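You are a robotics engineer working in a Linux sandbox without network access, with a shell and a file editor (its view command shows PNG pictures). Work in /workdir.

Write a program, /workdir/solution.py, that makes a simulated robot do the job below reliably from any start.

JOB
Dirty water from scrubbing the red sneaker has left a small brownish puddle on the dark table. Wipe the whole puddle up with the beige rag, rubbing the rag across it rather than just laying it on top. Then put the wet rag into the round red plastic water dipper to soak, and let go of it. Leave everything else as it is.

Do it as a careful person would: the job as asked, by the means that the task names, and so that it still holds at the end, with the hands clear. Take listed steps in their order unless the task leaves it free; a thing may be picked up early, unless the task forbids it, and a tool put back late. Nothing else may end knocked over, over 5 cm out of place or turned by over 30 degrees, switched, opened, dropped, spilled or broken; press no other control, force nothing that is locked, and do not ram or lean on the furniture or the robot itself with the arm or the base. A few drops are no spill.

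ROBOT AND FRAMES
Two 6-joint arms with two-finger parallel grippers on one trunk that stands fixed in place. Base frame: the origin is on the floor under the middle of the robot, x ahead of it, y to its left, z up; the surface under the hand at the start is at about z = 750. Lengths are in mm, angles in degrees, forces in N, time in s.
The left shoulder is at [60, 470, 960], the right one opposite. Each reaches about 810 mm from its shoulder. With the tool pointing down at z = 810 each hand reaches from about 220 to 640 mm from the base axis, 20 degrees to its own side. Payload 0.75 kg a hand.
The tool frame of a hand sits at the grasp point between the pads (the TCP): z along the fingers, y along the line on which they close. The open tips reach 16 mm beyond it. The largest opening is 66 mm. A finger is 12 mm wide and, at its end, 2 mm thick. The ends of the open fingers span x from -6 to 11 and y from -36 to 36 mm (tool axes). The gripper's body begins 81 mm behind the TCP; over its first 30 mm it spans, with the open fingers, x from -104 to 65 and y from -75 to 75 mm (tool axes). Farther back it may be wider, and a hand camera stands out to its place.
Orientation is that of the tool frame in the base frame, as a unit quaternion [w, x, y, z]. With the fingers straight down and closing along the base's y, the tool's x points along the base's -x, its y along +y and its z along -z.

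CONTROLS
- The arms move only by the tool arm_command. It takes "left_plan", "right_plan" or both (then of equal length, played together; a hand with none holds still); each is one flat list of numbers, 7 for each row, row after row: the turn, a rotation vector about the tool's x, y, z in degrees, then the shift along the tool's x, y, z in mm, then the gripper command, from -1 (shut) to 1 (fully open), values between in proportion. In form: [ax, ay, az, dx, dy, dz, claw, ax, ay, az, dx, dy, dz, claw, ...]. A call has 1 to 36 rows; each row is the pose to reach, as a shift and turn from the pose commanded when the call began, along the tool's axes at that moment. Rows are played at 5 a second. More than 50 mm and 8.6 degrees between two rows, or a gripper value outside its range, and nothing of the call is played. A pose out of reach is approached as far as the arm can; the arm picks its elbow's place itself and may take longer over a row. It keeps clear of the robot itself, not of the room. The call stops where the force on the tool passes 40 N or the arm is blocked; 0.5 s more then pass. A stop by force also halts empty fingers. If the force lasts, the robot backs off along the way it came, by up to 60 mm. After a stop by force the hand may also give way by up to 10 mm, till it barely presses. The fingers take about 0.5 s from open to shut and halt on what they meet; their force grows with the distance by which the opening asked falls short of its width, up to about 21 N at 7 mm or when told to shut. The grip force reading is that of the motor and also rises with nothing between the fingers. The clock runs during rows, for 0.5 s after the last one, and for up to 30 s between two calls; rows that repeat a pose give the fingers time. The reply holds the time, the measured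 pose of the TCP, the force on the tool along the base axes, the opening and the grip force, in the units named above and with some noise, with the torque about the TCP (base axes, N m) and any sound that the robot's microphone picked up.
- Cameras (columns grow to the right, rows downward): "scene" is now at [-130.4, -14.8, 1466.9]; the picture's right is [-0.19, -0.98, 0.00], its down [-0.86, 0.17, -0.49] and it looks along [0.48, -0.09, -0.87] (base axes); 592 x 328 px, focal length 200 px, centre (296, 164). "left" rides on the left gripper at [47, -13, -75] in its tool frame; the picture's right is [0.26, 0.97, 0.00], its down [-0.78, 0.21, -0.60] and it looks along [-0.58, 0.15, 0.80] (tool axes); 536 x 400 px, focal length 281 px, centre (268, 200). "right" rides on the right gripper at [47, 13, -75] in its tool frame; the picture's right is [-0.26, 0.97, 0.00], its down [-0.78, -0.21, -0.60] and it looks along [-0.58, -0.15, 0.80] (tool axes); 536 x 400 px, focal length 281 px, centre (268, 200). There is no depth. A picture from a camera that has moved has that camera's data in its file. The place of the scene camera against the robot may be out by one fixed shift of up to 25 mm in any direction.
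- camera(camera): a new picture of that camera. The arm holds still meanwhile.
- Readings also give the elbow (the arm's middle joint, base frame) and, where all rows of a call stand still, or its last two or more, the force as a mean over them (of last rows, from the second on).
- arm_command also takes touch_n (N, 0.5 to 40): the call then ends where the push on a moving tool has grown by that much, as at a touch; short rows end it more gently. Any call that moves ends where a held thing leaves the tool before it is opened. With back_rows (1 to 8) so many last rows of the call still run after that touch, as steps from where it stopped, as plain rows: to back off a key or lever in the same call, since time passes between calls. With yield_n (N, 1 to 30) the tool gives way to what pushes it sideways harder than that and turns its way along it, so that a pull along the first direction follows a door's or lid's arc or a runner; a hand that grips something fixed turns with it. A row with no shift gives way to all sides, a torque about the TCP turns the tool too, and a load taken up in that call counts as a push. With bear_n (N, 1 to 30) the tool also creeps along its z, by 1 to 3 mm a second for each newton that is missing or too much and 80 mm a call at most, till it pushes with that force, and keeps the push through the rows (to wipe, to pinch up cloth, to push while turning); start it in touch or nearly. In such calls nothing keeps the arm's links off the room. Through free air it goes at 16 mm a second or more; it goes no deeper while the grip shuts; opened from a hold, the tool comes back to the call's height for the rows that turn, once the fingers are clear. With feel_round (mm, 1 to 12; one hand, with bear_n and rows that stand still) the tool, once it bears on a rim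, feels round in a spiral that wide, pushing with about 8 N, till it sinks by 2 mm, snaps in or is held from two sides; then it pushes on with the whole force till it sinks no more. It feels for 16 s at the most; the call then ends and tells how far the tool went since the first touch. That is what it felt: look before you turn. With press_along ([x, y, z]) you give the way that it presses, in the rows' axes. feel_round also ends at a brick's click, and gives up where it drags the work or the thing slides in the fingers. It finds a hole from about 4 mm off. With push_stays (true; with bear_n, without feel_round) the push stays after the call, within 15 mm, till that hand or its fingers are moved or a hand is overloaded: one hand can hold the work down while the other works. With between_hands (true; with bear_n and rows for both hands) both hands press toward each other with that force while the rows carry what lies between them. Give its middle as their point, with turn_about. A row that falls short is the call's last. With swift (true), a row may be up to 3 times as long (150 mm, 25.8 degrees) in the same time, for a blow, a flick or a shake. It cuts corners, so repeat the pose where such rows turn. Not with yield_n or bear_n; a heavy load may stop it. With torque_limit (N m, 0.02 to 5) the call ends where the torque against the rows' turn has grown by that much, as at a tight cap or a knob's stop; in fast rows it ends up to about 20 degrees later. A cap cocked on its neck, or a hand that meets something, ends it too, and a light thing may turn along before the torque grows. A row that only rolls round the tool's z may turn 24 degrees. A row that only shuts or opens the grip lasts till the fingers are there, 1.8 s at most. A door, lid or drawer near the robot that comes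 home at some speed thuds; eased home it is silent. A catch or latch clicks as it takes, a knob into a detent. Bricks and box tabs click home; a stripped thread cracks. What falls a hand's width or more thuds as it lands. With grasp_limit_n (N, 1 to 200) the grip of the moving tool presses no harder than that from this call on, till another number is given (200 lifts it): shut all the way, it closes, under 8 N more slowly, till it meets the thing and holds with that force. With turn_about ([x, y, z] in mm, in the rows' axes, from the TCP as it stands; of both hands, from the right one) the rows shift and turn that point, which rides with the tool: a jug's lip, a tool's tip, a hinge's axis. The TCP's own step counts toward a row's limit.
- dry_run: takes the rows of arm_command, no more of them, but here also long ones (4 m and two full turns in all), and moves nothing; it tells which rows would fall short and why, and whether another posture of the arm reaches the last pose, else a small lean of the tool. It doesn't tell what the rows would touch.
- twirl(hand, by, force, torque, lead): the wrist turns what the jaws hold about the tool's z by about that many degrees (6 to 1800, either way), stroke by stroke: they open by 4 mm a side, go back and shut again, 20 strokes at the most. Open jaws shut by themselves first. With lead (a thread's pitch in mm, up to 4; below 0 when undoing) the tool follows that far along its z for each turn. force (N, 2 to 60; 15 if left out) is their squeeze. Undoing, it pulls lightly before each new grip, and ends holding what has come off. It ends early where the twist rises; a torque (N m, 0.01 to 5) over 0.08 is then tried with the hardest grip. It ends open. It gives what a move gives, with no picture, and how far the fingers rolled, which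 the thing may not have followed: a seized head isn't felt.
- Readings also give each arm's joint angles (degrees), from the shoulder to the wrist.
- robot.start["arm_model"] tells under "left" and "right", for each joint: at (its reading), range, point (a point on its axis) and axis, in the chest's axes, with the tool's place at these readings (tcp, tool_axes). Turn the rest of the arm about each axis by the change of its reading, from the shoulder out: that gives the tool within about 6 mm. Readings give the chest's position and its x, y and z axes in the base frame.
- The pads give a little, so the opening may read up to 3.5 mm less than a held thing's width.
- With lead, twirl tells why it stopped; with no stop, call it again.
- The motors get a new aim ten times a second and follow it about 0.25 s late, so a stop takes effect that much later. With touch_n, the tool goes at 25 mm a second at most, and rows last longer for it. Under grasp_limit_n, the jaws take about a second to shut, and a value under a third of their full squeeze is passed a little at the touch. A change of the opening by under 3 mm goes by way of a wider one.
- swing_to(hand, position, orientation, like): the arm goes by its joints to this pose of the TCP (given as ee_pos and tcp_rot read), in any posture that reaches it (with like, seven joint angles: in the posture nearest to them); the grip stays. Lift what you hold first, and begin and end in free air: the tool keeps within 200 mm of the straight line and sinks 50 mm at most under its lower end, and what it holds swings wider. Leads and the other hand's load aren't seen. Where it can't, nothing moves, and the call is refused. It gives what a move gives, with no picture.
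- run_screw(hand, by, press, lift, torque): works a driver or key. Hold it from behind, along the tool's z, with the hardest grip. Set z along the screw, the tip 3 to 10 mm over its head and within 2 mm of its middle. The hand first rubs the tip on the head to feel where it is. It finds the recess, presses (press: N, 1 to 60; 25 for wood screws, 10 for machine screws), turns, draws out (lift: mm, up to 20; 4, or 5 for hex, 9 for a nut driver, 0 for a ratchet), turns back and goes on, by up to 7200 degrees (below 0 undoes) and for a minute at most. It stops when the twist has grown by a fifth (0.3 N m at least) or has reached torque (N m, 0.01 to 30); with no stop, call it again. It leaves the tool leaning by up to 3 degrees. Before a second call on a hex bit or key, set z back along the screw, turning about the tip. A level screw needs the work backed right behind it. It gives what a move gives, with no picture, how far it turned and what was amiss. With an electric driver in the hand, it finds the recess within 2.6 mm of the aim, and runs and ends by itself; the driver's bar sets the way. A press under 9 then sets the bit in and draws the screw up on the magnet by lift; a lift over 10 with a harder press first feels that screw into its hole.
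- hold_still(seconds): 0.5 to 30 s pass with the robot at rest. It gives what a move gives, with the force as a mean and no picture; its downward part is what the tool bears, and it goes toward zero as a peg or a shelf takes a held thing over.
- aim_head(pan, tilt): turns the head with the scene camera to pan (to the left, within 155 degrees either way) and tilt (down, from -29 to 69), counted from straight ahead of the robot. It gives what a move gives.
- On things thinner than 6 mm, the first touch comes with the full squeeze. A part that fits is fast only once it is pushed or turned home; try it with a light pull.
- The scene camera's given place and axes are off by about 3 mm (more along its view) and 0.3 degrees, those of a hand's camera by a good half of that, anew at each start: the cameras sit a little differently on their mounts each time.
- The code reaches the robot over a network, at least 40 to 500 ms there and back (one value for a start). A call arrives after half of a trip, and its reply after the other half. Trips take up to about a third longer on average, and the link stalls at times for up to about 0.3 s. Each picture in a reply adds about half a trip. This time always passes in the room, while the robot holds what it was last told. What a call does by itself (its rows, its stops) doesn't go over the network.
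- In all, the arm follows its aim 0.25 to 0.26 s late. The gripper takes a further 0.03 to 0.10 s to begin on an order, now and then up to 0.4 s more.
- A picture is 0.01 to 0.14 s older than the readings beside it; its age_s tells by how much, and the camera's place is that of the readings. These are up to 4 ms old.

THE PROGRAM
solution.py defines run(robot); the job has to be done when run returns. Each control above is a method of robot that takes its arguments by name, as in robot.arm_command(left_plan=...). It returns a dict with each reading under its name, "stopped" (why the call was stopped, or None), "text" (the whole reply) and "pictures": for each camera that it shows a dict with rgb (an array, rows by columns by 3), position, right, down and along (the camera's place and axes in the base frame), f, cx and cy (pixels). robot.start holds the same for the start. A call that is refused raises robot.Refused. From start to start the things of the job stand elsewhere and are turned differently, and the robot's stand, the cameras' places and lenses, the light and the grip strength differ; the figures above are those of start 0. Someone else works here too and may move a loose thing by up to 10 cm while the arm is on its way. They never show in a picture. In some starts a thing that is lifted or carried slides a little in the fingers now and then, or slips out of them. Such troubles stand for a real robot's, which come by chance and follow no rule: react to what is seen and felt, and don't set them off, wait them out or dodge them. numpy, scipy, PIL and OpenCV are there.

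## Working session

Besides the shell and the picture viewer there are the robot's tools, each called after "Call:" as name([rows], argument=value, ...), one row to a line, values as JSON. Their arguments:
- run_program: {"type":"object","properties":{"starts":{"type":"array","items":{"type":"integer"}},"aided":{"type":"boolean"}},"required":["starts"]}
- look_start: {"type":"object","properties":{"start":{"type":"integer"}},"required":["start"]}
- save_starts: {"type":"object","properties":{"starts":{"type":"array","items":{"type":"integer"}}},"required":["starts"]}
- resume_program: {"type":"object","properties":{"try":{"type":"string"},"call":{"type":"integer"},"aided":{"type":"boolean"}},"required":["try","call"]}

Start 0 reads:
time: 0.0
left_ee_pos: [337.1, 248.0, 1061.9]
left_tcp_rot: [-0.003, 0.0, 1.0, 0.003]
left_ft_force: [-0.6, 0.5, -0.3]
left_ft_torque: [-0.08, -0.01, -0.01]
left_gripper_width: 65.9
left_finger_force: 0.0
left_joint angles: [38.7, -0.5, 0.0, 90.3, 0.0, 90.7, 38.7]
left_elbow: [105.0, 434.8, 1264.1]
right_ee_pos: [286.1, -46.3, 1059.6]
right_tcp_rot: [-0.003, 0.0, 1.0, -0.005]
right_ft_force: [-1.1, -0.5, 0.0]
right_ft_torque: [0.01, -0.05, 0.01]
right_gripper_width: 66.4
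right_finger_force: 0.0
right_joint angles: [61.9, 26.8, 0.0, 51.9, 0.0, 102.0, 61.8]
right_elbow: [148.7, -303.3, 1202.1]
chest position: [-0.0, 0.0, 960.1]
chest axes: [[1.0, 0.0, 0.0], [0.0, 1.0, 0.0], [0.0, 0.0, 1.0]]
head pan, tilt: [-11.0, 60.7]
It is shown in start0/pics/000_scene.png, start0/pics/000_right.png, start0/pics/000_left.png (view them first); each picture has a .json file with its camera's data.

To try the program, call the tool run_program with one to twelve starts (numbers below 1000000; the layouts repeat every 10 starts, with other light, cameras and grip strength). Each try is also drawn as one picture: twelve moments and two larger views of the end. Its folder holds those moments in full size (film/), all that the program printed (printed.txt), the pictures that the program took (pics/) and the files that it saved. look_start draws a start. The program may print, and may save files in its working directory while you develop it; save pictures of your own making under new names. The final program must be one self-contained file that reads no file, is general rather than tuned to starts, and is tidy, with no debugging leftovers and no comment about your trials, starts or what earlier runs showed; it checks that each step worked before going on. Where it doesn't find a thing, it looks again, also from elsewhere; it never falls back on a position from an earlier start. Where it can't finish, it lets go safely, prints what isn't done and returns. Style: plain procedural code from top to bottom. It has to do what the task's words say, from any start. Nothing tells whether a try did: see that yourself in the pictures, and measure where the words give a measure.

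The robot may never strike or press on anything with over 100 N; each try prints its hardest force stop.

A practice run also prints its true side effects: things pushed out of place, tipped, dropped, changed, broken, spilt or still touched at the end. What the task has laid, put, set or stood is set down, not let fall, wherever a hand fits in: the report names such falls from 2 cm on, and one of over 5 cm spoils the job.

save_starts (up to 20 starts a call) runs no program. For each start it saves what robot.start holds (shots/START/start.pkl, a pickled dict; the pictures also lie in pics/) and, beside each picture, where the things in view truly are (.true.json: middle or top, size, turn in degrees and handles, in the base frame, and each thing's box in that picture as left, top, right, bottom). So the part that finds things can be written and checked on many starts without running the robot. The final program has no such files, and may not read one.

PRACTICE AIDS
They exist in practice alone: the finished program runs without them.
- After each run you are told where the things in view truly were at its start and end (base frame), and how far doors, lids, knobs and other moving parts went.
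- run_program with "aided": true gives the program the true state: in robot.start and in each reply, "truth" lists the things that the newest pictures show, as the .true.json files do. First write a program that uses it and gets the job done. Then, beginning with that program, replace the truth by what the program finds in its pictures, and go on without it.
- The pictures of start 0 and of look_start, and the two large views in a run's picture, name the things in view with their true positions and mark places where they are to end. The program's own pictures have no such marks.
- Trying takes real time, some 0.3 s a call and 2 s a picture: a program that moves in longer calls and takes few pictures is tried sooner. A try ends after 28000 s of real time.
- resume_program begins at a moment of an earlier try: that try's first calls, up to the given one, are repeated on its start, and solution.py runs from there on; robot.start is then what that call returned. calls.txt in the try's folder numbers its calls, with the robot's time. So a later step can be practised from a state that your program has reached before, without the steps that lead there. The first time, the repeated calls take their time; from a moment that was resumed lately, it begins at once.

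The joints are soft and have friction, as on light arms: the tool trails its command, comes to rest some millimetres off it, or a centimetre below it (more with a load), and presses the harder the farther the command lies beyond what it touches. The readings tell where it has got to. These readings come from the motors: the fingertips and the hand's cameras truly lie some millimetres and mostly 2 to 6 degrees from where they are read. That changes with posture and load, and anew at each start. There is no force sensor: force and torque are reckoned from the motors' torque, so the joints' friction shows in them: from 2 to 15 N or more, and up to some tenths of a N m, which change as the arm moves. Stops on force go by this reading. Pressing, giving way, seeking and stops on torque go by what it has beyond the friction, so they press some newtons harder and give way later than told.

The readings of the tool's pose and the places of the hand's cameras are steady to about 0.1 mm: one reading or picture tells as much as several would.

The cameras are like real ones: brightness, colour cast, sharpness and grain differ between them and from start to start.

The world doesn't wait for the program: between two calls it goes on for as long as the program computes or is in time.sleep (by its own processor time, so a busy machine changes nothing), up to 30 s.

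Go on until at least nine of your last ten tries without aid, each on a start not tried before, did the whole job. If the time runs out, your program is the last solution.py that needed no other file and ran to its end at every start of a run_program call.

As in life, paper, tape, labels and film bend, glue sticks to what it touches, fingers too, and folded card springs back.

```bash
cd /workdir; ls -laR . | head -50; cat start0/pics/*.json; nproc; python3 -V
```

```text
.:
total 16
drwxr-xr-x  4 agent agent 4096 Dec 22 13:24 .
drwxr-xr-x 22 root  root  4096 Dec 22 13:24 ..
drwxr-xr-x  2 agent agent 4096 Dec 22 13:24 pics
drwxr-xr-x  3 agent agent 4096 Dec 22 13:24 start0

./pics:
total 8
drwxr-xr-x 2 agent agent 4096 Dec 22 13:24 .
drwxr-xr-x 4 agent agent 4096 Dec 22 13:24 ..

./start0:
total 12
drwxr-xr-x 3 agent agent 4096 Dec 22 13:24 .
drwxr-xr-x 4 agent agent 4096 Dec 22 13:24 ..
drwxr-xr-x 2 agent agent 4096 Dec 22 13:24 pics

./start0/pics:
total 768
drwxr-xr-x 2 agent agent   4096 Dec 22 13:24 .
drwxr-xr-x 3 agent agent   4096 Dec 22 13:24 ..
-rw-r--r-- 1 agent agent    195 Jan  1  1970 000_left.json
-rw-r--r-- 1 agent agent 234565 Jan  1  1970 000_left.png
-rw-r--r-- 1 agent agent    198 Jan  1  1970 000_right.json
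-rw-r--r-- 1 agent agent 258694 Jan  1  1970 000_right.png
-rw-r--r-- 1 agent agent    198 Jan  1  1970 000_scene.json
-rw-r--r-- 1 agent agent 264195 Jan  1  1970 000_scene.png
{"position": [290.6, 234.6, 1138.0], "right": [-0.2551, 0.9669, 0.0064], "down": [0.7792, 0.2016, 0.5935], "along": [0.5725, 0.1564, -0.8049], "f": 281.2, "cx": 268.0, "cy": 200.0, "age_s": 0.05}{"position": [240.2, -32.8, 1135.6], "right": [0.2573, 0.9662, -0.0126], "down": [0.7786, -0.1995, 0.5949], "along": [0.5723, -0.1629, -0.8037], "f": 281.2, "cx": 268.0, "cy": 200.0, "age_s": 0.024}{"position": [-130.4, -14.8, 1466.9], "right": [-0.1905, -0.9817, 0.0], "down": [-0.8565, 0.1662, -0.4887], "along": [0.4798, -0.0931, -0.8725], "f": 200.5, "cx": 296.0, "cy": 164.0, "age_s": 0.036}2
Python 3.13.15
```

View /workdir/start0/pics/000_scene.png

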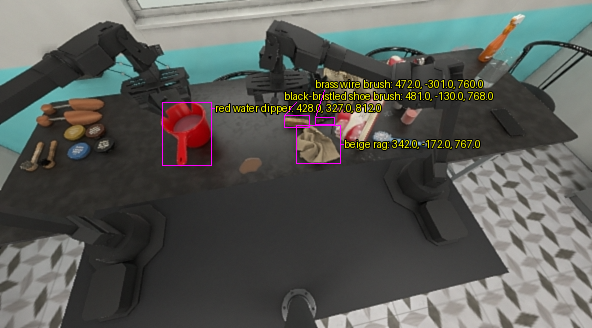

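View /workdir/start0/pics/000_right.png

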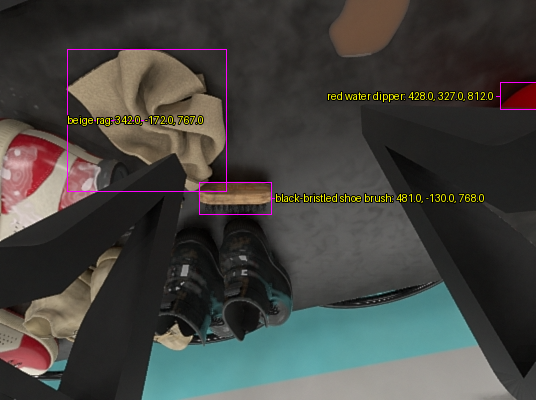

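View /workdir/start0/pics/000_left.png

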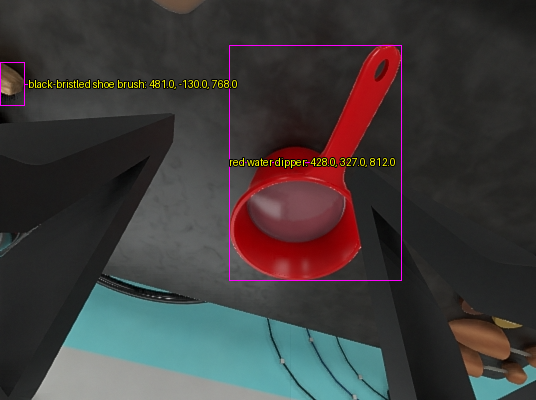

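Call:
save_starts(starts=[0,1,2,3,4,5,6,7,8,9,10,11,12,13,14,15,16,17,18,19])

```text
shots/0: start.pkl, pics/000_scene.true.json, pics/000_right.true.json, pics/000_left.true.json
shots/1: start.pkl, pics/000_scene.true.json, pics/000_right.true.json, pics/000_left.true.json
shots/2: start.pkl, pics/000_scene.true.json, pics/000_right.true.json, pics/000_left.true.json
shots/3: start.pkl, pics/000_scene.true.json, pics/000_right.true.json, pics/000_left.true.json
shots/4: start.pkl, pics/000_scene.true.json, pics/000_right.true.json, pics/000_left.true.json
shots/5: start.pkl, pics/000_scene.true.json, pics/000_right.true.json, pics/000_left.true.json
shots/6: start.pkl, pics/000_scene.true.json, pics/000_right.true.json, pics/000_left.true.json
shots/7: start.pkl, pics/000_scene.true.json, pics/000_right.true.json, pics/000_left.true.json
shots/8: start.pkl, pics/000_scene.true.json, pics/000_right.true.json, pics/000_left.true.json
shots/9: start.pkl, pics/000_scene.true.json, pics/000_right.true.json, pics/000_left.true.json
shots/10: start.pkl, pics/000_scene.true.json, pics/000_right.true.json, pics/000_left.true.json
shots/11: start.pkl, pics/000_scene.true.json, pics/000_right.true.json, pics/000_left.true.json
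shots/12: start.pkl, pics/000_scene.true.json, pics/000_right.true.json, pics/000_left.true.json
shots/13: start.pkl, pics/000_scene.true.json, pics/000_right.true.json, pics/000_left.true.json
shots/14: start.pkl, pics/000_scene.true.json, pics/000_right.true.json, pics/000_left.true.json
shots/15: start.pkl, pics/000_scene.true.json, pics/000_right.true.json, pics/000_left.true.json
shots/16: start.pkl, pics/000_scene.true.json, pics/000_right.true.json, pics/000_left.true.json
shots/17: start.pkl, pics/000_scene.true.json, pics/000_right.true.json, pics/000_left.true.json
shots/18: start.pkl, pics/000_scene.true.json, pics/000_right.true.json, pics/000_left.true.json
shots/19: start.pkl, pics/000_scene.true.json, pics/000_right.true.json, pics/000_left.true.json
```

```bash
cd /workdir; ls shots/0/pics; cat shots/0/pics/000_scene.true.json; python3 -c "
import pickle,json
d=pickle.load(open('shots/0/start.pkl','rb'))
for k,v in d.items():
    if k!='pictures': print(k,repr(v))
print({k:{a:(b if a!='rgb' else b.shape) for a,b in v.items()} for k,v in d['pictures'].items()})
for s in range(20):
    d=pickle.load(open(f'shots/{s}/start.pkl','rb'))
    print(s,d['left_ee_pos'],d['right_ee_pos'],[d[k] for k in d if 'head' in k or 'chest p' in k],d['pictures']['scene']['position'],d['pictures']['scene']['f'])
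    t=json.load(open(f'shots/{s}/pics/000_scene.true.json'))
    print(t if s<10 else '')
"
```

```text
000_left.json
000_left.png
000_left.true.json
000_right.json
000_right.png
000_right.true.json
000_scene.json
000_scene.png
000_scene.true.json
{"time_s": 0.0, "things": [{"name": "beige rag", "centre": [342.0, -172.0, 767.0], "corners": [[442.0, -192.0, 770.0], [384.0, -113.0, 764.0], [255.0, -149.0, 759.0], [262.0, -275.0, 759.0]], "top_z": 798.0, "own_corners": [[364.0, -151.0, 752.0], [438.0, -161.0, 760.0], [262.0, -275.0, 759.0], [295.0, -109.0, 753.0]], "lies_open": 0.41, "box": [296, 125, 340, 163]}, {"name": "red water dipper", "centre": [428.0, 327.0, 812.0], "size": [296.0, 153.0, 124.0], "yaw": -179.0, "tilt": 0, "foot_top_z": [750.0, 874.0], "handles": [[352.0, 326.0, 865.0]], "box": [162, 102, 211, 165]}, {"name": "black-bristled shoe brush", "centre": [481.0, -130.0, 768.0], "size": [112.0, 36.0, 42.0], "yaw": -108.0, "tilt": 90, "foot_top_z": [750.0, 786.0], "box": [284, 115, 309, 127]}, {"name": "brass wire brush", "centre": [472.0, -301.0, 760.0], "size": [172.0, 12.0, 23.0], "yaw": -83.0, "tilt": 0, "foot_top_z": [749.0, 772.0], "box": [315, 117, 334, 124]}]}stopped None
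text 'time: 0.0\nleft_ee_pos: [337.1, 248.0, 1061.9]\nleft_tcp_rot: [-0.003, 0.0, 1.0, 0.003]\nleft_ft_force: [-0.6, 0.5, -0.3]\nleft_ft_torque: [-0.08, -0.01, -0.01]\nleft_gripper_width: 65.9\nleft_finger_force: 0.0\nleft_joint angles: [38.7, -0.5, 0.0, 90.3, 0.0, 90.7, 38.7]\nleft_elbow: [105.0, 434.8, 1264.1]\nright_ee_pos: [286.1, -46.3, 1059.6]\nright_tcp_rot: [-0.003, 0.0, 1.0, -0.005]\nright_ft_force: [-1.1, -0.5, 0.0]\nright_ft_torque: [0.01, -0.05, 0.01]\nright_gripper_width: 66.4\nright_finger_force: 0.0\nright_joint angles: [61.9, 26.8, 0.0, 51.9, 0.0, 102.0, 61.8]\nright_elbow: [148.7, -303.3, 1202.1]\nchest position: [-0.0, 0.0, 960.1]\nchest axes: [[1.0, 0.0, 0.0], [0.0, 1.0, 0.0], [0.0, 0.0, 1.0]]\nhead pan, tilt: [-11.0, 60.7]'
time 0.0
left_ee_pos [337.1, 248.0, 1061.9]
left_tcp_rot [-0.003, 0.0, 1.0, 0.003]
left_ft_force [-0.6, 0.5, -0.3]
left_ft_torque [-0.08, -0.01, -0.01]
left_gripper_width 65.9
left_finger_force 0.0
left_joint angles [38.7, -0.5, 0.0, 90.3, 0.0, 90.7, 38.7]
left_elbow [105.0, 434.8, 1264.1]
right_ee_pos [286.1, -46.3, 1059.6]
right_tcp_rot [-0.003, 0.0, 1.0, -0.005]
right_ft_force [-1.1, -0.5, 0.0]
right_ft_torque [0.01, -0.05, 0.01]
right_gripper_width 66.4
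right_finger_force 0.0
right_joint angles [61.9, 26.8, 0.0, 51.9, 0.0, 102.0, 61.8]
right_elbow [148.7, -303.3, 1202.1]
chest position [-0.0, 0.0, 960.1]
chest axes [[1.0, 0.0, 0.0], [0.0, 1.0, 0.0], [0.0, 0.0, 1.0]]
head pan, tilt [-11.0, 60.7]
arm_model {'left': {'at': [38.7, -0.49, 0.0, 90.29, -0.01, 90.74, 38.69], 'range': [[-175.0, 175.0], [-104.0, 70.0], [0.0, 0.0], [2.0, 178.0], [-175.0, 175.0], [-105.0, 126.0], [-175.0, 175.0]], 'point': [[60.0, 470.0, -48.1], [60.0, 470.0, 0.0], [60.0, 470.0, 0.0], [104.5, 434.4, 300.5], [260.5, 309.3, 301.2], [338.6, 246.8, 301.6], [337.8, 247.4, 196.8]], 'axis': [[0.0, 0.0, -1.0], [0.6253, 0.7804, 0.0], [0.0, 0.0, 0.0], [0.6253, 0.7804, 0.0], [-0.7804, 0.6253, -0.0035], [0.6253, 0.7804, 0.0002], [0.0071, -0.006, 1.0]], 'slides': [False, False, False, False, False, False, False], 'tcp': [337.2, 248.0, 101.8], 'tool_axes': [[-1.0, -0.0006, 0.0063], [-0.0006, 1.0, 0.006], [-0.0063, 0.006, -1.0]]}, 'right': {'at': [61.88, 26.85, 0.0, 51.88, 0.04, 102.01, 61.84], 'range': [[-175.0, 175.0], [-104.0, 70.0], [0.0, 0.0], [2.0, 178.0], [-175.0, 175.0], [-105.0, 126.0], [-175.0, 175.0]], 'point': [[60.0, -470.0, -48.0], [60.0, -470.0, 0.0], [60.0, -470.0, 0.0], [148.9, -303.7, 240.8], [241.4, -130.7, 279.9], [287.6, -44.2, 299.4], [286.9, -45.3, 194.7]], 'axis': [[0.0, 0.0, 1.0], [-0.8819, 0.4714, 0.0], [0.0, 0.0, 0.0], [-0.8819, 0.4714, 0.0], [0.4623, 0.8649, 0.1955], [-0.882, 0.4713, 0.0007], [-0.0067, -0.0109, -0.9999]], 'slides': [False, False, False, False, False, False, False], 'tcp': [286.3, -46.4, 99.7], 'tool_axes': [[-1.0, 0.0, 0.0059], [0.0, 0.9999, -0.0109], [-0.0059, -0.0109, -0.9999]]}}
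{'scene': {'position': array([-130.4,  -14.8, 1466.9]), 'right': array([-0.1905, -0.9817,  0.    ]), 'down': array([-0.8565,  0.1662, -0.4887]), 'along': array([ 0.4798, -0.0931, -0.8725]), 'f': 200.5, 'cx': 296.0, 'cy': 164.0, 'age_s': 0.036, 'rgb': (328, 592, 3)}, 'right': {'position': array([ 240.2,  -32.8, 1135.6]), 'right': array([ 0.2573,  0.9662, -0.0126]), 'down': array([ 0.7786, -0.1995,  0.5949]), 'along': array([ 0.5723, -0.1629, -0.8037]), 'f': 281.2, 'cx': 268.0, 'cy': 200.0, 'age_s': 0.024, 'rgb': (400, 536, 3)}, 'left': {'position': array([ 290.6,  234.6, 1138. ]), 'right': array([-0.2551,  0.9669,  0.0064]), 'down': array([0.7792, 0.2016, 0.5935]), 'along': array([ 0.5725,  0.1564, -0.8049]), 'f': 281.2, 'cx': 268.0, 'cy': 200.0, 'age_s': 0.05, 'rgb': (400, 536, 3)}}
0 [337.1, 248.0, 1061.9] [286.1, -46.3, 1059.6] [[-0.0, 0.0, 960.1], [-11.0, 60.7]] [-130.4  -14.8 1466.9] 200.5
{'time_s': 0.0, 'things': [{'name': 'beige rag', 'centre': [342.0, -172.0, 767.0], 'corners': [[442.0, -192.0, 770.0], [384.0, -113.0, 764.0], [255.0, -149.0, 759.0], [262.0, -275.0, 759.0]], 'top_z': 798.0, 'own_corners': [[364.0, -151.0, 752.0], [438.0, -161.0, 760.0], [262.0, -275.0, 759.0], [295.0, -109.0, 753.0]], 'lies_open': 0.41, 'box': [296, 125, 340, 163]}, {'name': 'red water dipper', 'centre': [428.0, 327.0, 812.0], 'size': [296.0, 153.0, 124.0], 'yaw': -179.0, 'tilt': 0, 'foot_top_z': [750.0, 874.0], 'handles': [[352.0, 326.0, 865.0]], 'box': [162, 102, 211, 165]}, {'name': 'black-bristled shoe brush', 'centre': [481.0, -130.0, 768.0], 'size': [112.0, 36.0, 42.0], 'yaw': -108.0, 'tilt': 90, 'foot_top_z': [750.0, 786.0], 'box': [284, 115, 309, 127]}, {'name': 'brass wire brush', 'centre': [472.0, -301.0, 760.0], 'size': [172.0, 12.0, 23.0], 'yaw': -83.0, 'tilt': 0, 'foot_top_z':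 [749.0, 772.0], 'box': [315, 117, 334, 124]}]}
1 [422.7, 363.6, 1061.0] [287.1, -40.8, 1059.1] [[0.1, 0.1, 960.2], [18.4, 55.4]] [-125.5   27.  1474.5] 253.3
{'time_s': 0.0, 'things': [{'name': 'beige rag', 'centre': [342.0, -122.0, 767.0], 'corners': [[442.0, -142.0, 770.0], [384.0, -63.0, 764.0], [255.0, -99.0, 759.0], [262.0, -225.0, 759.0]], 'top_z': 798.0, 'own_corners': [[364.0, -101.0, 752.0], [438.0, -111.0, 760.0], [262.0, -225.0, 759.0], [295.0, -59.0, 753.0]], 'lies_open': 0.41, 'box': [362, 161, 416, 219]}, {'name': 'red water dipper', 'centre': [467.0, 283.0, 812.0], 'size': [296.0, 153.0, 124.0], 'yaw': -98.0, 'tilt': 0, 'foot_top_z': [750.0, 874.0], 'handles': [[457.0, 208.0, 865.0]], 'box': [239, 86, 319, 138]}, {'name': 'black-bristled shoe brush', 'centre': [481.0, -81.0, 768.0], 'size': [112.0, 36.0, 42.0], 'yaw': -108.0, 'tilt': 90, 'foot_top_z': [750.0, 786.0], 'box': [362, 139, 395, 162]}, {'name': 'brass wire brush', 'centre': [472.0, -251.0, 760.0], 'size': [172.0, 12.0, 23.0], 'yaw': -83.0, 'tilt': 0, 'foot_top_z': [749.0, 772.0], 'box': [401, 160, 430, 167]}, {'name': 'black detail brush', 'centre': [495.0, -274.0, 760.0], 'size': [172.0, 11.0, 23.0], 'yaw': -85.0, 'tilt': 0, 'foot_top_z': [749.0, 772.0], 'box': [409, 155, 459, 167]}, {'name': 'right red sneaker', 'centre': [435.0, -347.0, 801.0], 'size': [306.0, 112.0, 167.0], 'yaw': -41.0, 'tilt': 89, 'foot_top_z': [729.0, 873.0], 'box': [415, 157, 520, 224]}]}
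2 [318.1, 155.9, 1060.5] [276.7, -87.8, 1060.3] [[0.0, 0.0, 960.1], [5.6, 43.8]] [-107.1    9.7 1493.5] 239.4
{'time_s': 0.0, 'things': [{'name': 'beige rag', 'centre': [342.0, -222.0, 767.0], 'corners': [[442.0, -242.0, 770.0], [384.0, -163.0, 764.0], [255.0, -199.0, 759.0], [262.0, -325.0, 759.0]], 'top_z': 798.0, 'own_corners': [[364.0, -201.0, 752.0], [438.0, -211.0, 760.0], [262.0, -325.0, 759.0], [295.0, -159.0, 753.0]], 'lies_open': 0.41, 'box': [355, 207, 413, 260]}, {'name': 'red water dipper', 'centre': [621.0, 183.0, 812.0], 'size': [296.0, 153.0, 124.0], 'yaw': -3.0, 'tilt': 0, 'foot_top_z': [750.0, 874.0], 'handles': [[697.0, 179.0, 865.0]], 'box': [247, 129, 290, 192]}, {'name': 'black-bristled shoe brush', 'centre': [481.0, -181.0, 768.0], 'size': [112.0, 36.0, 42.0], 'yaw': -108.0, 'tilt': 90, 'foot_top_z': [750.0, 786.0], 'box': [345, 189, 376, 208]}, {'name': 'brass wire brush', 'centre': [472.0, -351.0, 760.0], 'size': [172.0, 12.0, 23.0], 'yaw': -83.0, 'tilt': 0, 'foot_top_z': [749.0, 772.0], 'box': [383, 202, 410, 208]}]}
3 [395.1, 372.1, 1087.4] [287.3, -37.0, 1058.9] [[0.1, -0.0, 960.1], [12.4, 56.6]] [-124.8   18.1 1472.7] 232.4
{'time_s': 0.0, 'things': [{'name': 'beige rag', 'centre': [342.0, -122.0, 767.0], 'corners': [[442.0, -142.0, 770.0], [384.0, -63.0, 764.0], [255.0, -99.0, 759.0], [262.0, -225.0, 759.0]], 'top_z': 798.0, 'own_corners': [[364.0, -101.0, 752.0], [438.0, -111.0, 760.0], [262.0, -225.0, 759.0], [295.0, -59.0, 753.0]], 'lies_open': 0.41, 'box': [339, 151, 389, 200]}, {'name': 'red water dipper', 'centre': [517.0, 349.0, 812.0], 'size': [296.0, 153.0, 124.0], 'yaw': 0.0, 'tilt': 0, 'foot_top_z': [750.0, 874.0], 'handles': [[593.0, 349.0, 865.0]], 'box': [218, 77, 264, 144]}, {'name': 'black-bristled shoe brush', 'centre': [481.0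, -81.0, 768.0], 'size': [112.0, 36.0, 42.0], 'yaw': -108.0, 'tilt': 90, 'foot_top_z': [750.0, 786.0], 'box': [337, 132, 366, 152]}, {'name': 'brass wire brush', 'centre': [472.0, -251.0, 760.0], 'size': [172.0, 12.0, 23.0], 'yaw': -83.0, 'tilt': 0, 'foot_top_z': [749.0, 772.0], 'box': [373, 148, 398, 154]}, {'name': 'black detail brush', 'centre': [495.0, -274.0, 760.0], 'size': [172.0, 11.0, 23.0], 'yaw': -85.0, 'tilt': 0, 'foot_top_z': [749.0, 772.0], 'box': [379, 144, 423, 151]}, {'name': 'right red sneaker', 'centre': [435.0, -347.0, 801.0], 'size': [306.0, 112.0, 167.0], 'yaw': -41.0, 'tilt': 89, 'foot_top_z': [729.0, 873.0], 'box': [386, 140, 474, 201]}]}
4 [293.6, 199.1, 1109.1] [288.1, -32.1, 1059.1] [[0.0, 0.0, 960.2], [6.4, 50.2]] [-114.7   10.4 1482.7] 206.8
{'time_s': 0.0, 'things': [{'name': 'beige rag', 'centre': [342.0, -172.0, 767.0], 'corners': [[442.0, -192.0, 770.0], [384.0, -113.0, 764.0], [255.0, -149.0, 759.0], [262.0, -275.0, 759.0]], 'top_z': 798.0, 'own_corners': [[364.0, -151.0, 752.0], [438.0, -161.0, 760.0], [262.0, -275.0, 759.0], [295.0, -109.0, 753.0]], 'lies_open': 0.41, 'box': [334, 179, 381, 224]}, {'name': 'red water dipper', 'centre': [571.0, 409.0, 812.0], 'size': [296.0, 153.0, 124.0], 'yaw': 112.0, 'tilt': 0, 'foot_top_z': [750.0, 874.0], 'handles': [[543.0, 480.0, 865.0]], 'box': [192, 120, 258, 157]}, {'name': 'black-bristled shoe brush', 'centre': [481.0, -130.0, 768.0], 'size': [112.0, 36.0, 42.0], 'yaw': -108.0, 'tilt': 90, 'foot_top_z': [750.0, 786.0], 'box': [328, 164, 354, 181]}, {'name': 'brass wire brush', 'centre': [472.0, -301.0, 760.0], 'size': [172.0, 12.0, 23.0], 'yaw': -83.0, 'tilt': 0, 'foot_top_z': [749.0, 772.0], 'box': [360, 176, 383, 180]}]}
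5 [315.4, 162.5, 1061.2] [286.2, -48.7, 1059.8] [[0.2, -0.1, 959.9], [1.5, 54.2]] [-119.4    2.3 1476.4] 270.6
{'time_s': 0.0, 'things': [{'name': 'beige rag', 'centre': [292.0, -222.0, 767.0], 'corners': [[392.0, -242.0, 770.0], [334.0, -163.0, 764.0], [205.0, -199.0, 759.0], [212.0, -325.0, 759.0]], 'top_z': 798.0, 'own_corners': [[314.0, -201.0, 752.0], [388.0, -211.0, 760.0], [212.0, -325.0, 759.0], [245.0, -159.0, 753.0]], 'lies_open': 0.41, 'box': [347, 165, 411, 219]}, {'name': 'red water dipper', 'centre': [391.0, 271.0, 812.0], 'size': [296.0, 153.0, 124.0], 'yaw': -147.0, 'tilt': 0, 'foot_top_z': [750.0, 874.0], 'handles': [[327.0, 230.0, 865.0]], 'box': [174, 110, 233, 181]}, {'name': 'black-bristled shoe brush', 'centre': [431.0, -180.0, 768.0], 'size': [112.0, 36.0, 42.0], 'yaw': -108.0, 'tilt': 90, 'foot_top_z': [750.0, 786.0], 'box': [336, 147, 371, 167]}, {'name': 'brass wire brush', 'centre': [422.0, -351.0, 760.0], 'size': [172.0, 12.0, 23.0], 'yaw': -83.0, 'tilt': 0, 'foot_top_z': [749.0, 772.0], 'box': [379, 159, 410, 166]}, {'name': 'left black boot', 'centre': [626.0, -197.0, 835.0], 'size': [292.0, 100.0, 170.0], 'yaw': 1.0, 'tilt': 0, 'foot_top_z': [750.0, 920.0], 'box': [339, 86, 374, 148]}]}
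6 [336.7, 248.3, 1082.0] [282.1, -65.9, 1060.0] [[0.1, 0.0, 960.2], [2.7, 57.7]] [-124.4    3.9 1471.3] 215.3
{'time_s': 0.0, 'things': [{'name': 'beige rag', 'centre': [342.0, -172.0, 767.0], 'corners': [[442.0, -192.0, 770.0], [384.0, -113.0, 764.0], [255.0, -149.0, 759.0], [262.0, -275.0, 759.0]], 'top_z': 798.0, 'own_corners': [[364.0, -151.0, 752.0], [438.0, -161.0, 760.0], [262.0, -275.0, 759.0], [295.0, -109.0, 753.0]], 'lies_open': 0.41, 'box': [325, 143, 373, 187]}, {'name': 'red water dipper', 'centre': [541.0, 186.0, 812.0], 'size': [296.0, 153.0, 124.0], 'yaw': -92.0, 'tilt': 0, 'foot_top_z': [750.0, 874.0], 'handles': [[539.0, 110.0, 865.0]], 'box': [219, 90, 293, 135]}, {'name': 'black-bristled shoe brush', 'centre': [481.0, -131.0, 768.0], 'size': [112.0, 36.0, 42.0], 'yaw': -108.0, 'tilt': 90, 'foot_top_z': [750.0, 786.0], 'box': [318, 128, 345, 144]}, {'name': 'brass wire brush', 'centre': [472.0, -301.0, 760.0], 'size': [172.0, 12.0, 23.0], 'yaw': -83.0, 'tilt': 0, 'foot_top_z': [749.0, 772.0], 'box': [351, 139, 374, 143]}, {'name': 'black detail brush', 'centre': [495.0, -324.0, 760.0], 'size': [172.0, 11.0, 23.0], 'yaw': -85.0, 'tilt': 0, 'foot_top_z': [749.0, 772.0], 'box': [356, 134, 396, 139]}]}
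7 [342.5, 240.5, 1098.3] [289.2, -22.8, 1059.0] [[0.1, 0.0, 959.8], [1.0, 50.6]] [-114.7    1.6 1482.1] 206.6
{'time_s': 0.0, 'things': [{'name': 'beige rag', 'centre': [342.0, -172.0, 767.0], 'corners': [[442.0, -192.0, 770.0], [384.0, -113.0, 764.0], [255.0, -149.0, 759.0], [262.0, -275.0, 759.0]], 'top_z': 798.0, 'own_corners': [[364.0, -151.0, 752.0], [438.0, -161.0, 760.0], [262.0, -275.0, 759.0], [295.0, -109.0, 753.0]], 'lies_open': 0.41, 'box': [323, 173, 370, 216]}, {'name': 'red water dipper', 'centre': [524.0, 392.0, 812.0], 'size': [296.0, 153.0, 124.0], 'yaw': 28.0, 'tilt': 0, 'foot_top_z': [750.0, 874.0], 'handles': [[591.0, 428.0, 865.0]], 'box': [191, 124, 235, 182]}, {'name': 'black-bristled shoe brush', 'centre': [481.0, -130.0, 768.0], 'size': [112.0, 36.0, 42.0], 'yaw': -108.0, 'tilt': 90, 'foot_top_z': [750.0, 786.0], 'box': [315, 160, 341, 175]}, {'name': 'brass wire brush', 'centre': [472.0, -301.0, 760.0], 'size': [172.0, 12.0, 23.0], 'yaw': -83.0, 'tilt': 0, 'foot_top_z': [749.0, 772.0], 'box': [347, 169, 368, 174]}]}
8 [265.2, 117.3, 1106.3] [281.5, -69.4, 1085.7] [[0.1, 0.1, 960.0], [11.6, 57.7]] [-126.1   16.6 1471.1] 224.2
{'time_s': 0.0, 'things': [{'name': 'beige rag', 'centre': [342.0, -222.0, 767.0], 'corners': [[442.0, -242.0, 770.0], [384.0, -163.0, 764.0], [255.0, -199.0, 759.0], [262.0, -325.0, 759.0]], 'top_z': 798.0, 'own_corners': [[364.0, -201.0, 752.0], [438.0, -211.0, 760.0], [262.0, -325.0, 759.0], [295.0, -159.0, 753.0]], 'lies_open': 0.41, 'box': [367, 151, 417, 200]}, {'name': 'red water dipper', 'centre': [580.0, 366.0, 812.0], 'size': [296.0, 153.0, 124.0], 'yaw': 91.0, 'tilt': 0, 'foot_top_z': [750.0, 874.0], 'handles': [[580.0, 442.0, 865.0]], 'box': [218, 78, 287, 121]}, {'name': 'black-bristled shoe brush', 'centre': [481.0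, -181.0, 768.0], 'size': [112.0, 36.0, 42.0], 'yaw': -108.0, 'tilt': 90, 'foot_top_z': [750.0, 786.0], 'box': [362, 134, 391, 153]}]}
9 [362.5, 281.3, 1061.8] [278.0, -84.6, 1079.9] [[0.1, 0.0, 960.0], [0.2, 49.2]] [-1.1300e+02  3.0000e-01  1.4842e+03] 245.4
{'time_s': 0.0, 'things': [{'name': 'beige rag', 'centre': [342.0, -172.0, 767.0], 'corners': [[442.0, -192.0, 770.0], [384.0, -113.0, 764.0], [255.0, -149.0, 759.0], [262.0, -275.0, 759.0]], 'top_z': 798.0, 'own_corners': [[364.0, -151.0, 752.0], [438.0, -161.0, 760.0], [262.0, -275.0, 759.0], [295.0, -109.0, 753.0]], 'lies_open': 0.41, 'box': [325, 179, 381, 230]}, {'name': 'red water dipper', 'centre': [571.0, 377.0, 812.0], 'size': [296.0, 153.0, 124.0], 'yaw': 95.0, 'tilt': 0, 'foot_top_z': [750.0, 874.0], 'handles': [[565.0, 453.0, 865.0]], 'box': [158, 119, 239, 167]}, {'name': 'black-bristled shoe brush', 'centre': [481.0, -130.0, 768.0], 'size': [112.0, 36.0, 42.0], 'yaw': -108.0, 'tilt': 90, 'foot_top_z': [750.0, 786.0], 'box': [316, 163, 346, 181]}, {'name': 'brass wire brush', 'centre': [472.0, -301.0, 760.0], 'size': [172.0, 12.0, 23.0], 'yaw': -83.0, 'tilt': 0, 'foot_top_z': [749.0, 772.0], 'box': [354, 173, 379, 179]}, {'name': 'black detail brush', 'centre': [495.0, -324.0, 760.0], 'size': [172.0, 11.0, 23.0], 'yaw': -85.0, 'tilt': 0, 'foot_top_z': [749.0, 772.0], 'box': [359, 168, 403, 174]}]}
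10 [286.9, 208.9, 1149.7] [281.6, -70.5, 1088.4] [[-0.1, -0.0, 960.0], [-5.3, 55.0]] [-120.9   -8.1 1475.2] 204.9

11 [358.3, 386.0, 1112.1] [288.6, -31.1, 1059.1] [[0.1, -0.0, 960.0], [0.4, 54.4]] [-1.1970e+02  7.0000e-01  1.4761e+03] 272.1

12 [309.9, 171.9, 1107.2] [277.0, -86.2, 1060.2] [[0.2, -0.1, 960.0], [-16.9, 53.8]] [-122.8  -25.7 1477. ] 267.0

13 [387.7, 313.6, 1103.7] [288.0, -33.1, 1058.7] [[0.1, 0.1, 960.0], [9.9, 57.8]] [-125.8   14.2 1471. ] 255.8

14 [358.2, 313.6, 1120.9] [288.6, -27.4, 1058.9] [[-0.1, -0.0, 960.0], [-11.7, 51.0]] [-117.1  -18.6 1481.4] 244.6

15 [307.1, 177.3, 1061.1] [278.0, -82.2, 1060.2] [[-0.0, -0.1, 959.9], [1.7, 56.2]] [-122.3    2.5 1473.3] 239.0

16 [259.6, 129.9, 1118.3] [278.4, -81.5, 1060.3] [[-0.1, -0.1, 960.0], [1.0, 50.7]] [-114.8    1.6 1481.9] 266.3

17 [341.8, 241.2, 1061.7] [289.6, -17.2, 1058.8] [[-0.1, -0.1, 959.9], [6.2, 51.0]] [-115.7    9.9 1481.4] 261.4

18 [300.7, 187.1, 1111.0] [273.7, -95.7, 1060.8] [[-0.1, -0.1, 960.0], [-1.8, 59.2]] [-126.6   -2.6 1469.1] 212.4

19 [413.3, 286.5, 1060.5] [276.8, -86.1, 1059.8] [[-0.1, -0.0, 960.1], [6.5, 45.2]] [-108.9   11.2 1490.9] 265.3
```

```bash
cd /workdir; mkdir -p tmp; python3 -c "
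from PIL import Image
for n,ss in enumerate([range(0,6),range(6,12)]):
    W=Image.new('RGB',(1776,1476))
    for i,s in enumerate(ss):
        W.paste(Image.open(f'shots/{s}/pics/000_scene.png').resize((888,492),Image.LANCZOS),(888*(i%2),492*(i//2)))
    W.save(f'tmp/sc{n}.png')
"
```

```text
(no output)
```

View /workdir/tmp/sc0.png

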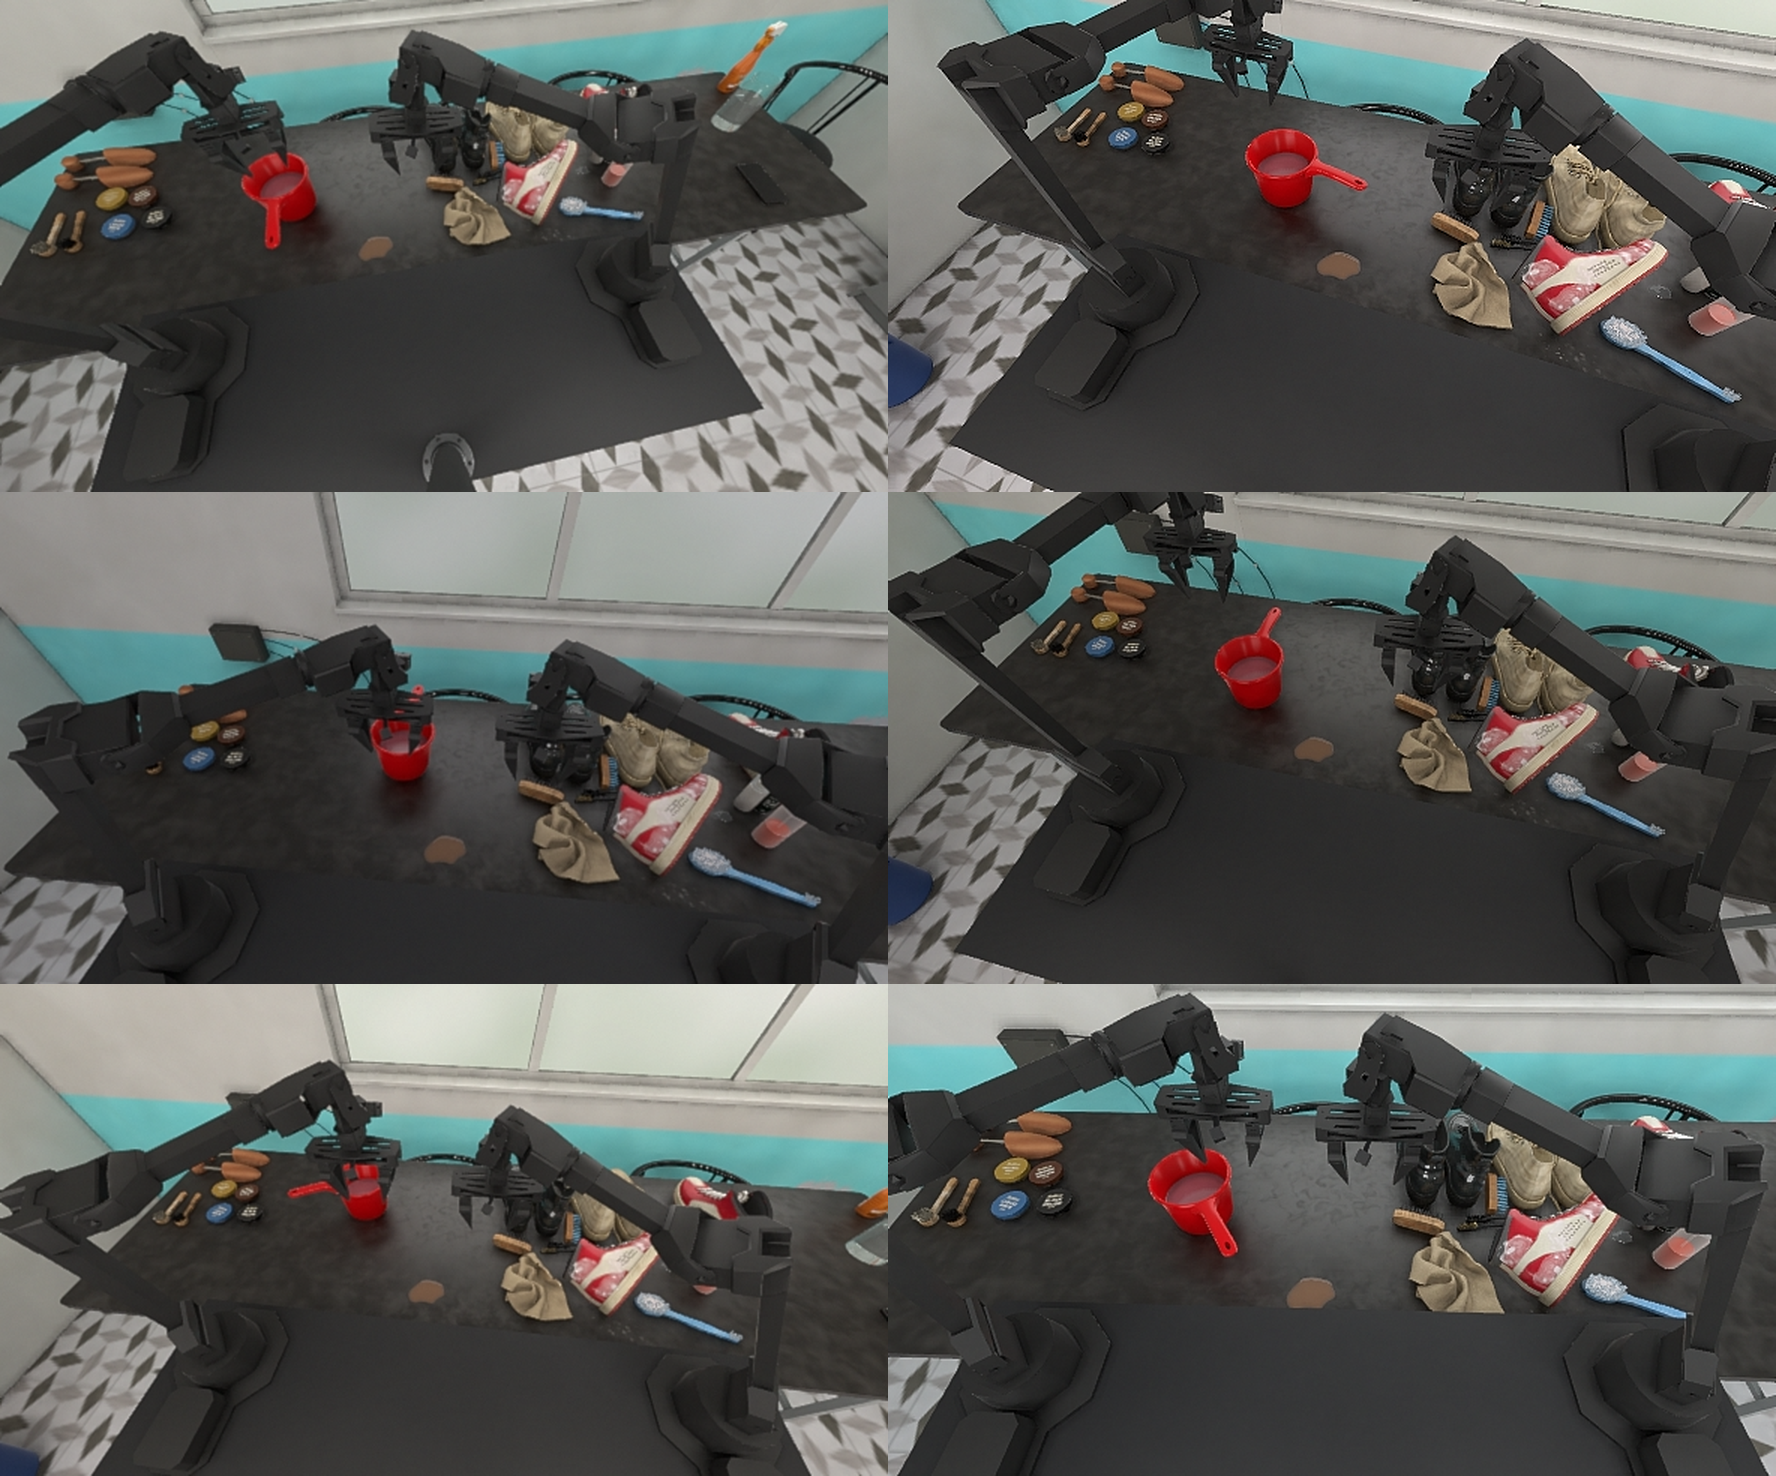

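View /workdir/tmp/sc1.png

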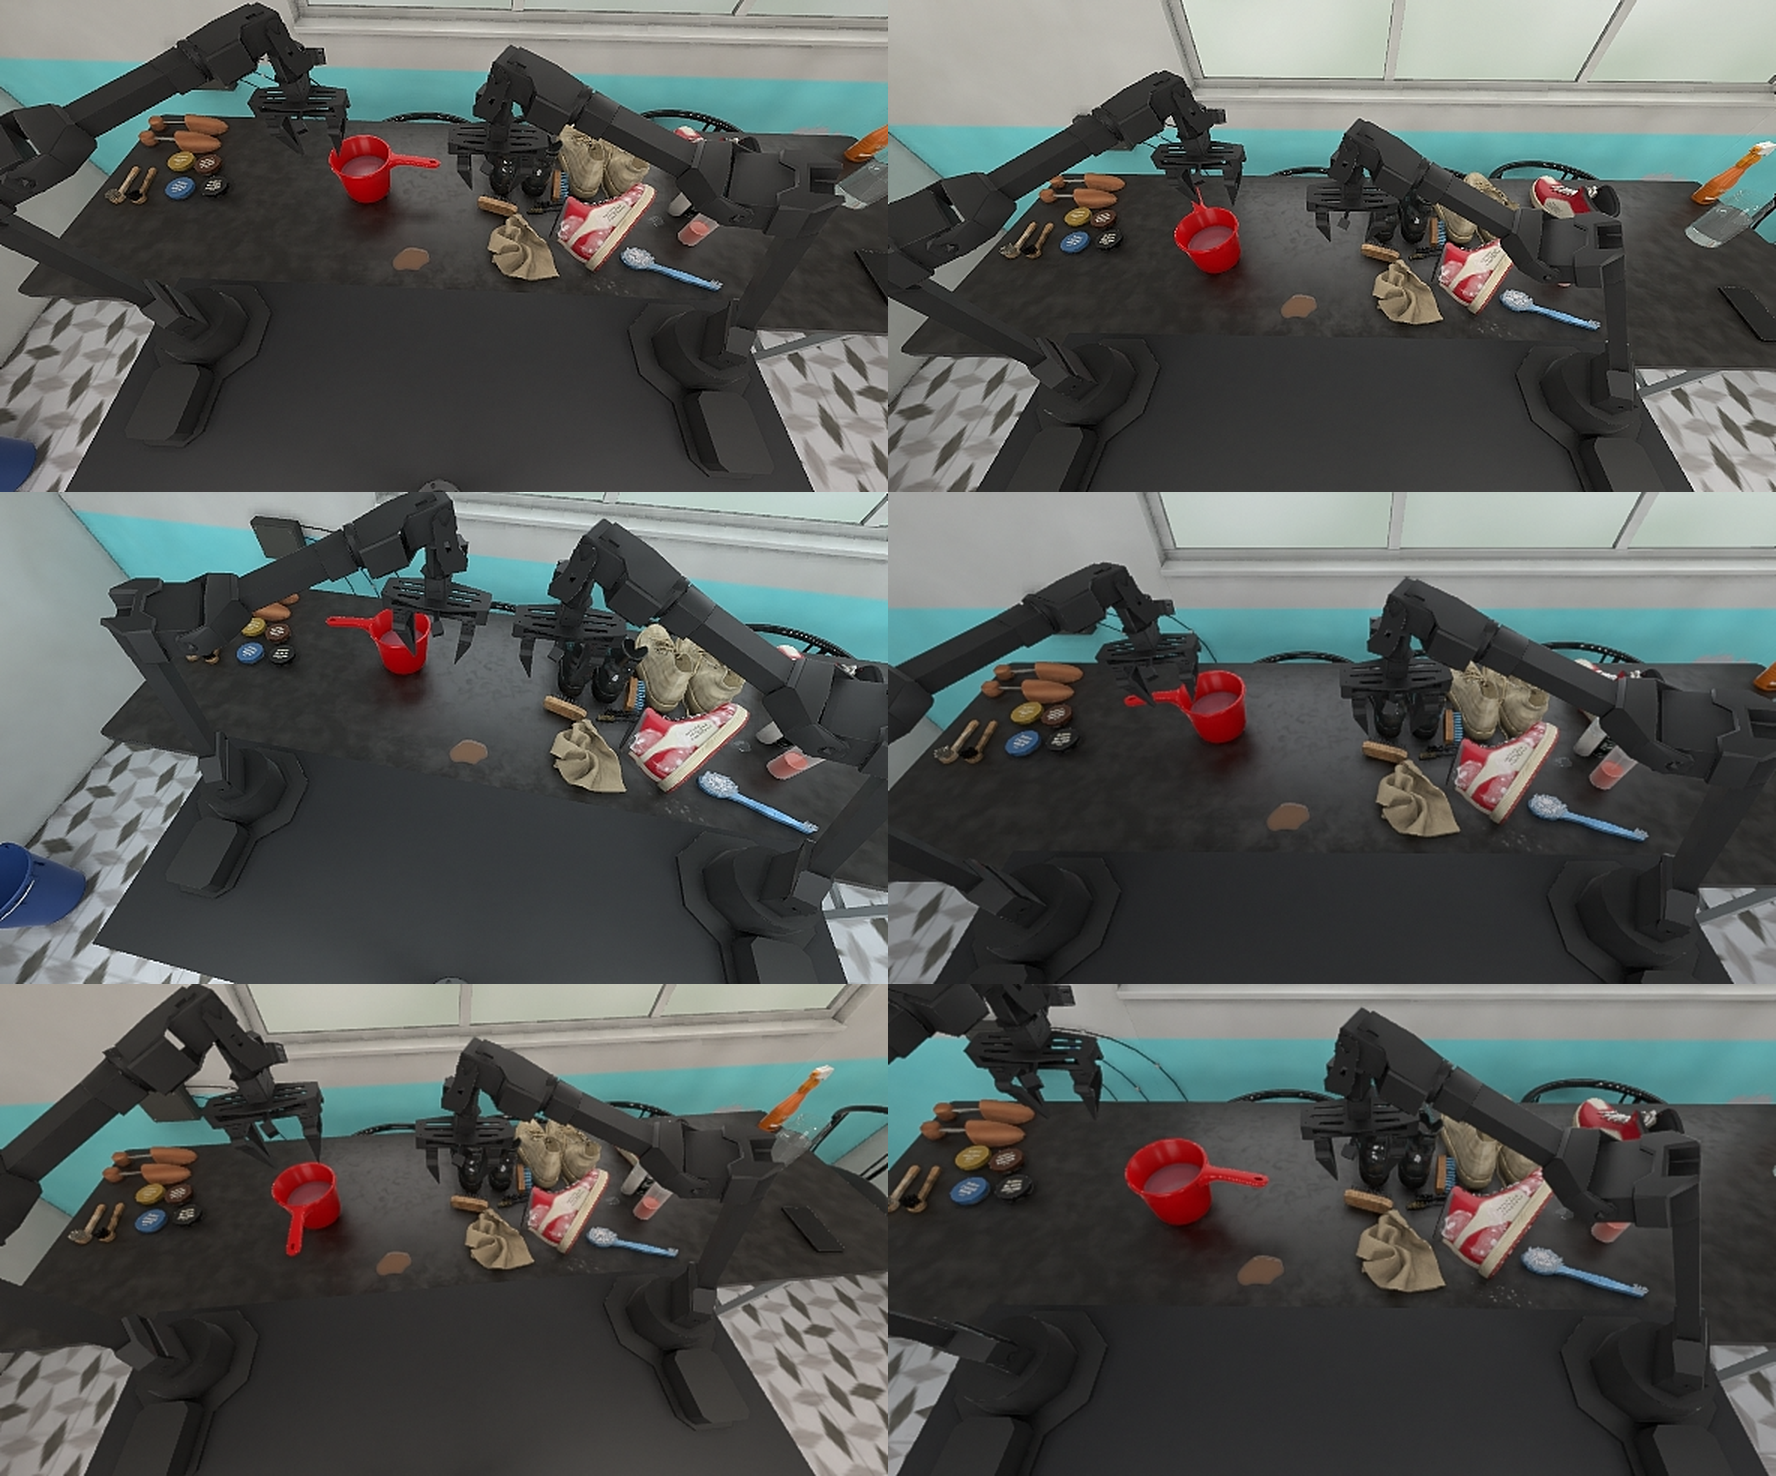

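```bash
cd /workdir; cat > tmp/lib.py <<'E'
import numpy as np,pickle,json,cv2
from PIL import Image
def load(s): return pickle.load(open(f'/workdir/shots/{s}/start.pkl','rb'))
def truth(s,c='scene'): return {t['name']:t for t in json.load(open(f'/workdir/shots/{s}/pics/000_{c}.true.json'))['things']}
def proj(p,P):
    d=np.asarray(P,float)-p['position']
    z=d@p['along']
    return np.stack([p['cx']+p['f']*(d@p['right'])/z,p['cy']+p['f']*(d@p['down'])/z],-1)
def ortho(p,z=750,x0=150,x1=800,y0=-550,y1=650,res=1.5):
    X,Y=np.meshgrid(np.arange(x1,x0,-res),np.arange(y1,y0,-res),indexing='ij')
    uv=proj(p,np.stack([X,Y,X*0+z],-1)).astype(np.float32)-.5
    return cv2.remap(p['rgb'],uv[...,0],uv[...,1],cv2.INTER_CUBIC)
def loadpic(f):
    j=json.load(open(f[:-4]+'.json'))
    p={k:(np.array(v) if isinstance(v,list) else v) for k,v in j.items()}
    p['rgb']=np.array(Image.open(f).convert('RGB'));return p
E
cd tmp; python3 -c "
from lib import *
for s in range(10,20):
    t=truth(s); print(s,t['beige rag']['centre'],t['red water dipper']['centre'],t['red water dipper']['yaw'])
ims=[]
for s in [1,3,5,11,13,17]:
    p=load(s)['pictures']['scene'];t=truth(s)
    d=t['red water dipper'];a=np.radians(d['yaw']);c=np.array(d['centre'][:2])-71.5*np.array([np.cos(a),np.sin(a)])
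    K=4
    im=cv2.resize(p['rgb'],None,fx=K,fy=K,interpolation=cv2.INTER_CUBIC)
    th=np.linspace(0,6.28,40)
    for r,z in((76.5,874),(58,750)):
        for u in proj(p,np.stack([c[0]+r*np.cos(th),c[1]+r*np.sin(th),th*0+z],-1)): cv2.circle(im,tuple((u*K).astype(int)),1,(0,255,0),-1)
    for u in proj(p,t['beige rag']['corners']+[t['beige rag']['centre'],t['black-bristled shoe brush']['centre']]): cv2.circle(im,tuple((u*K).astype(int)),3,(0,255,0),-1)
    u=(proj(p,[430,110,780])*K).astype(int)
    ims.append(im[u[1]-230:u[1]+270,u[0]-430:u[0]+470])
Image.fromarray(np.vstack([np.hstack(ims[i:i+2]) for i in (0,2,4)])).save('a.png')
"
```

```text
10 [342.0, -172.0, 767.0] [428.0, 327.0, 812.0] -179.0
11 [342.0, -122.0, 767.0] [467.0, 283.0, 812.0] -98.0
12 [342.0, -222.0, 767.0] [621.0, 183.0, 812.0] -3.0
13 [342.0, -122.0, 767.0] [517.0, 350.0, 812.0] 0.0
14 [342.0, -172.0, 767.0] [571.0, 409.0, 812.0] 112.0
15 [292.0, -222.0, 767.0] [391.0, 271.0, 812.0] -147.0
16 [342.0, -172.0, 767.0] [541.0, 186.0, 812.0] -92.0
17 [342.0, -172.0, 767.0] [524.0, 392.0, 812.0] 28.0
18 [342.0, -222.0, 767.0] [580.0, 366.0, 812.0] 91.0
19 [342.0, -172.0, 767.0] [572.0, 377.0, 812.0] 95.0
```

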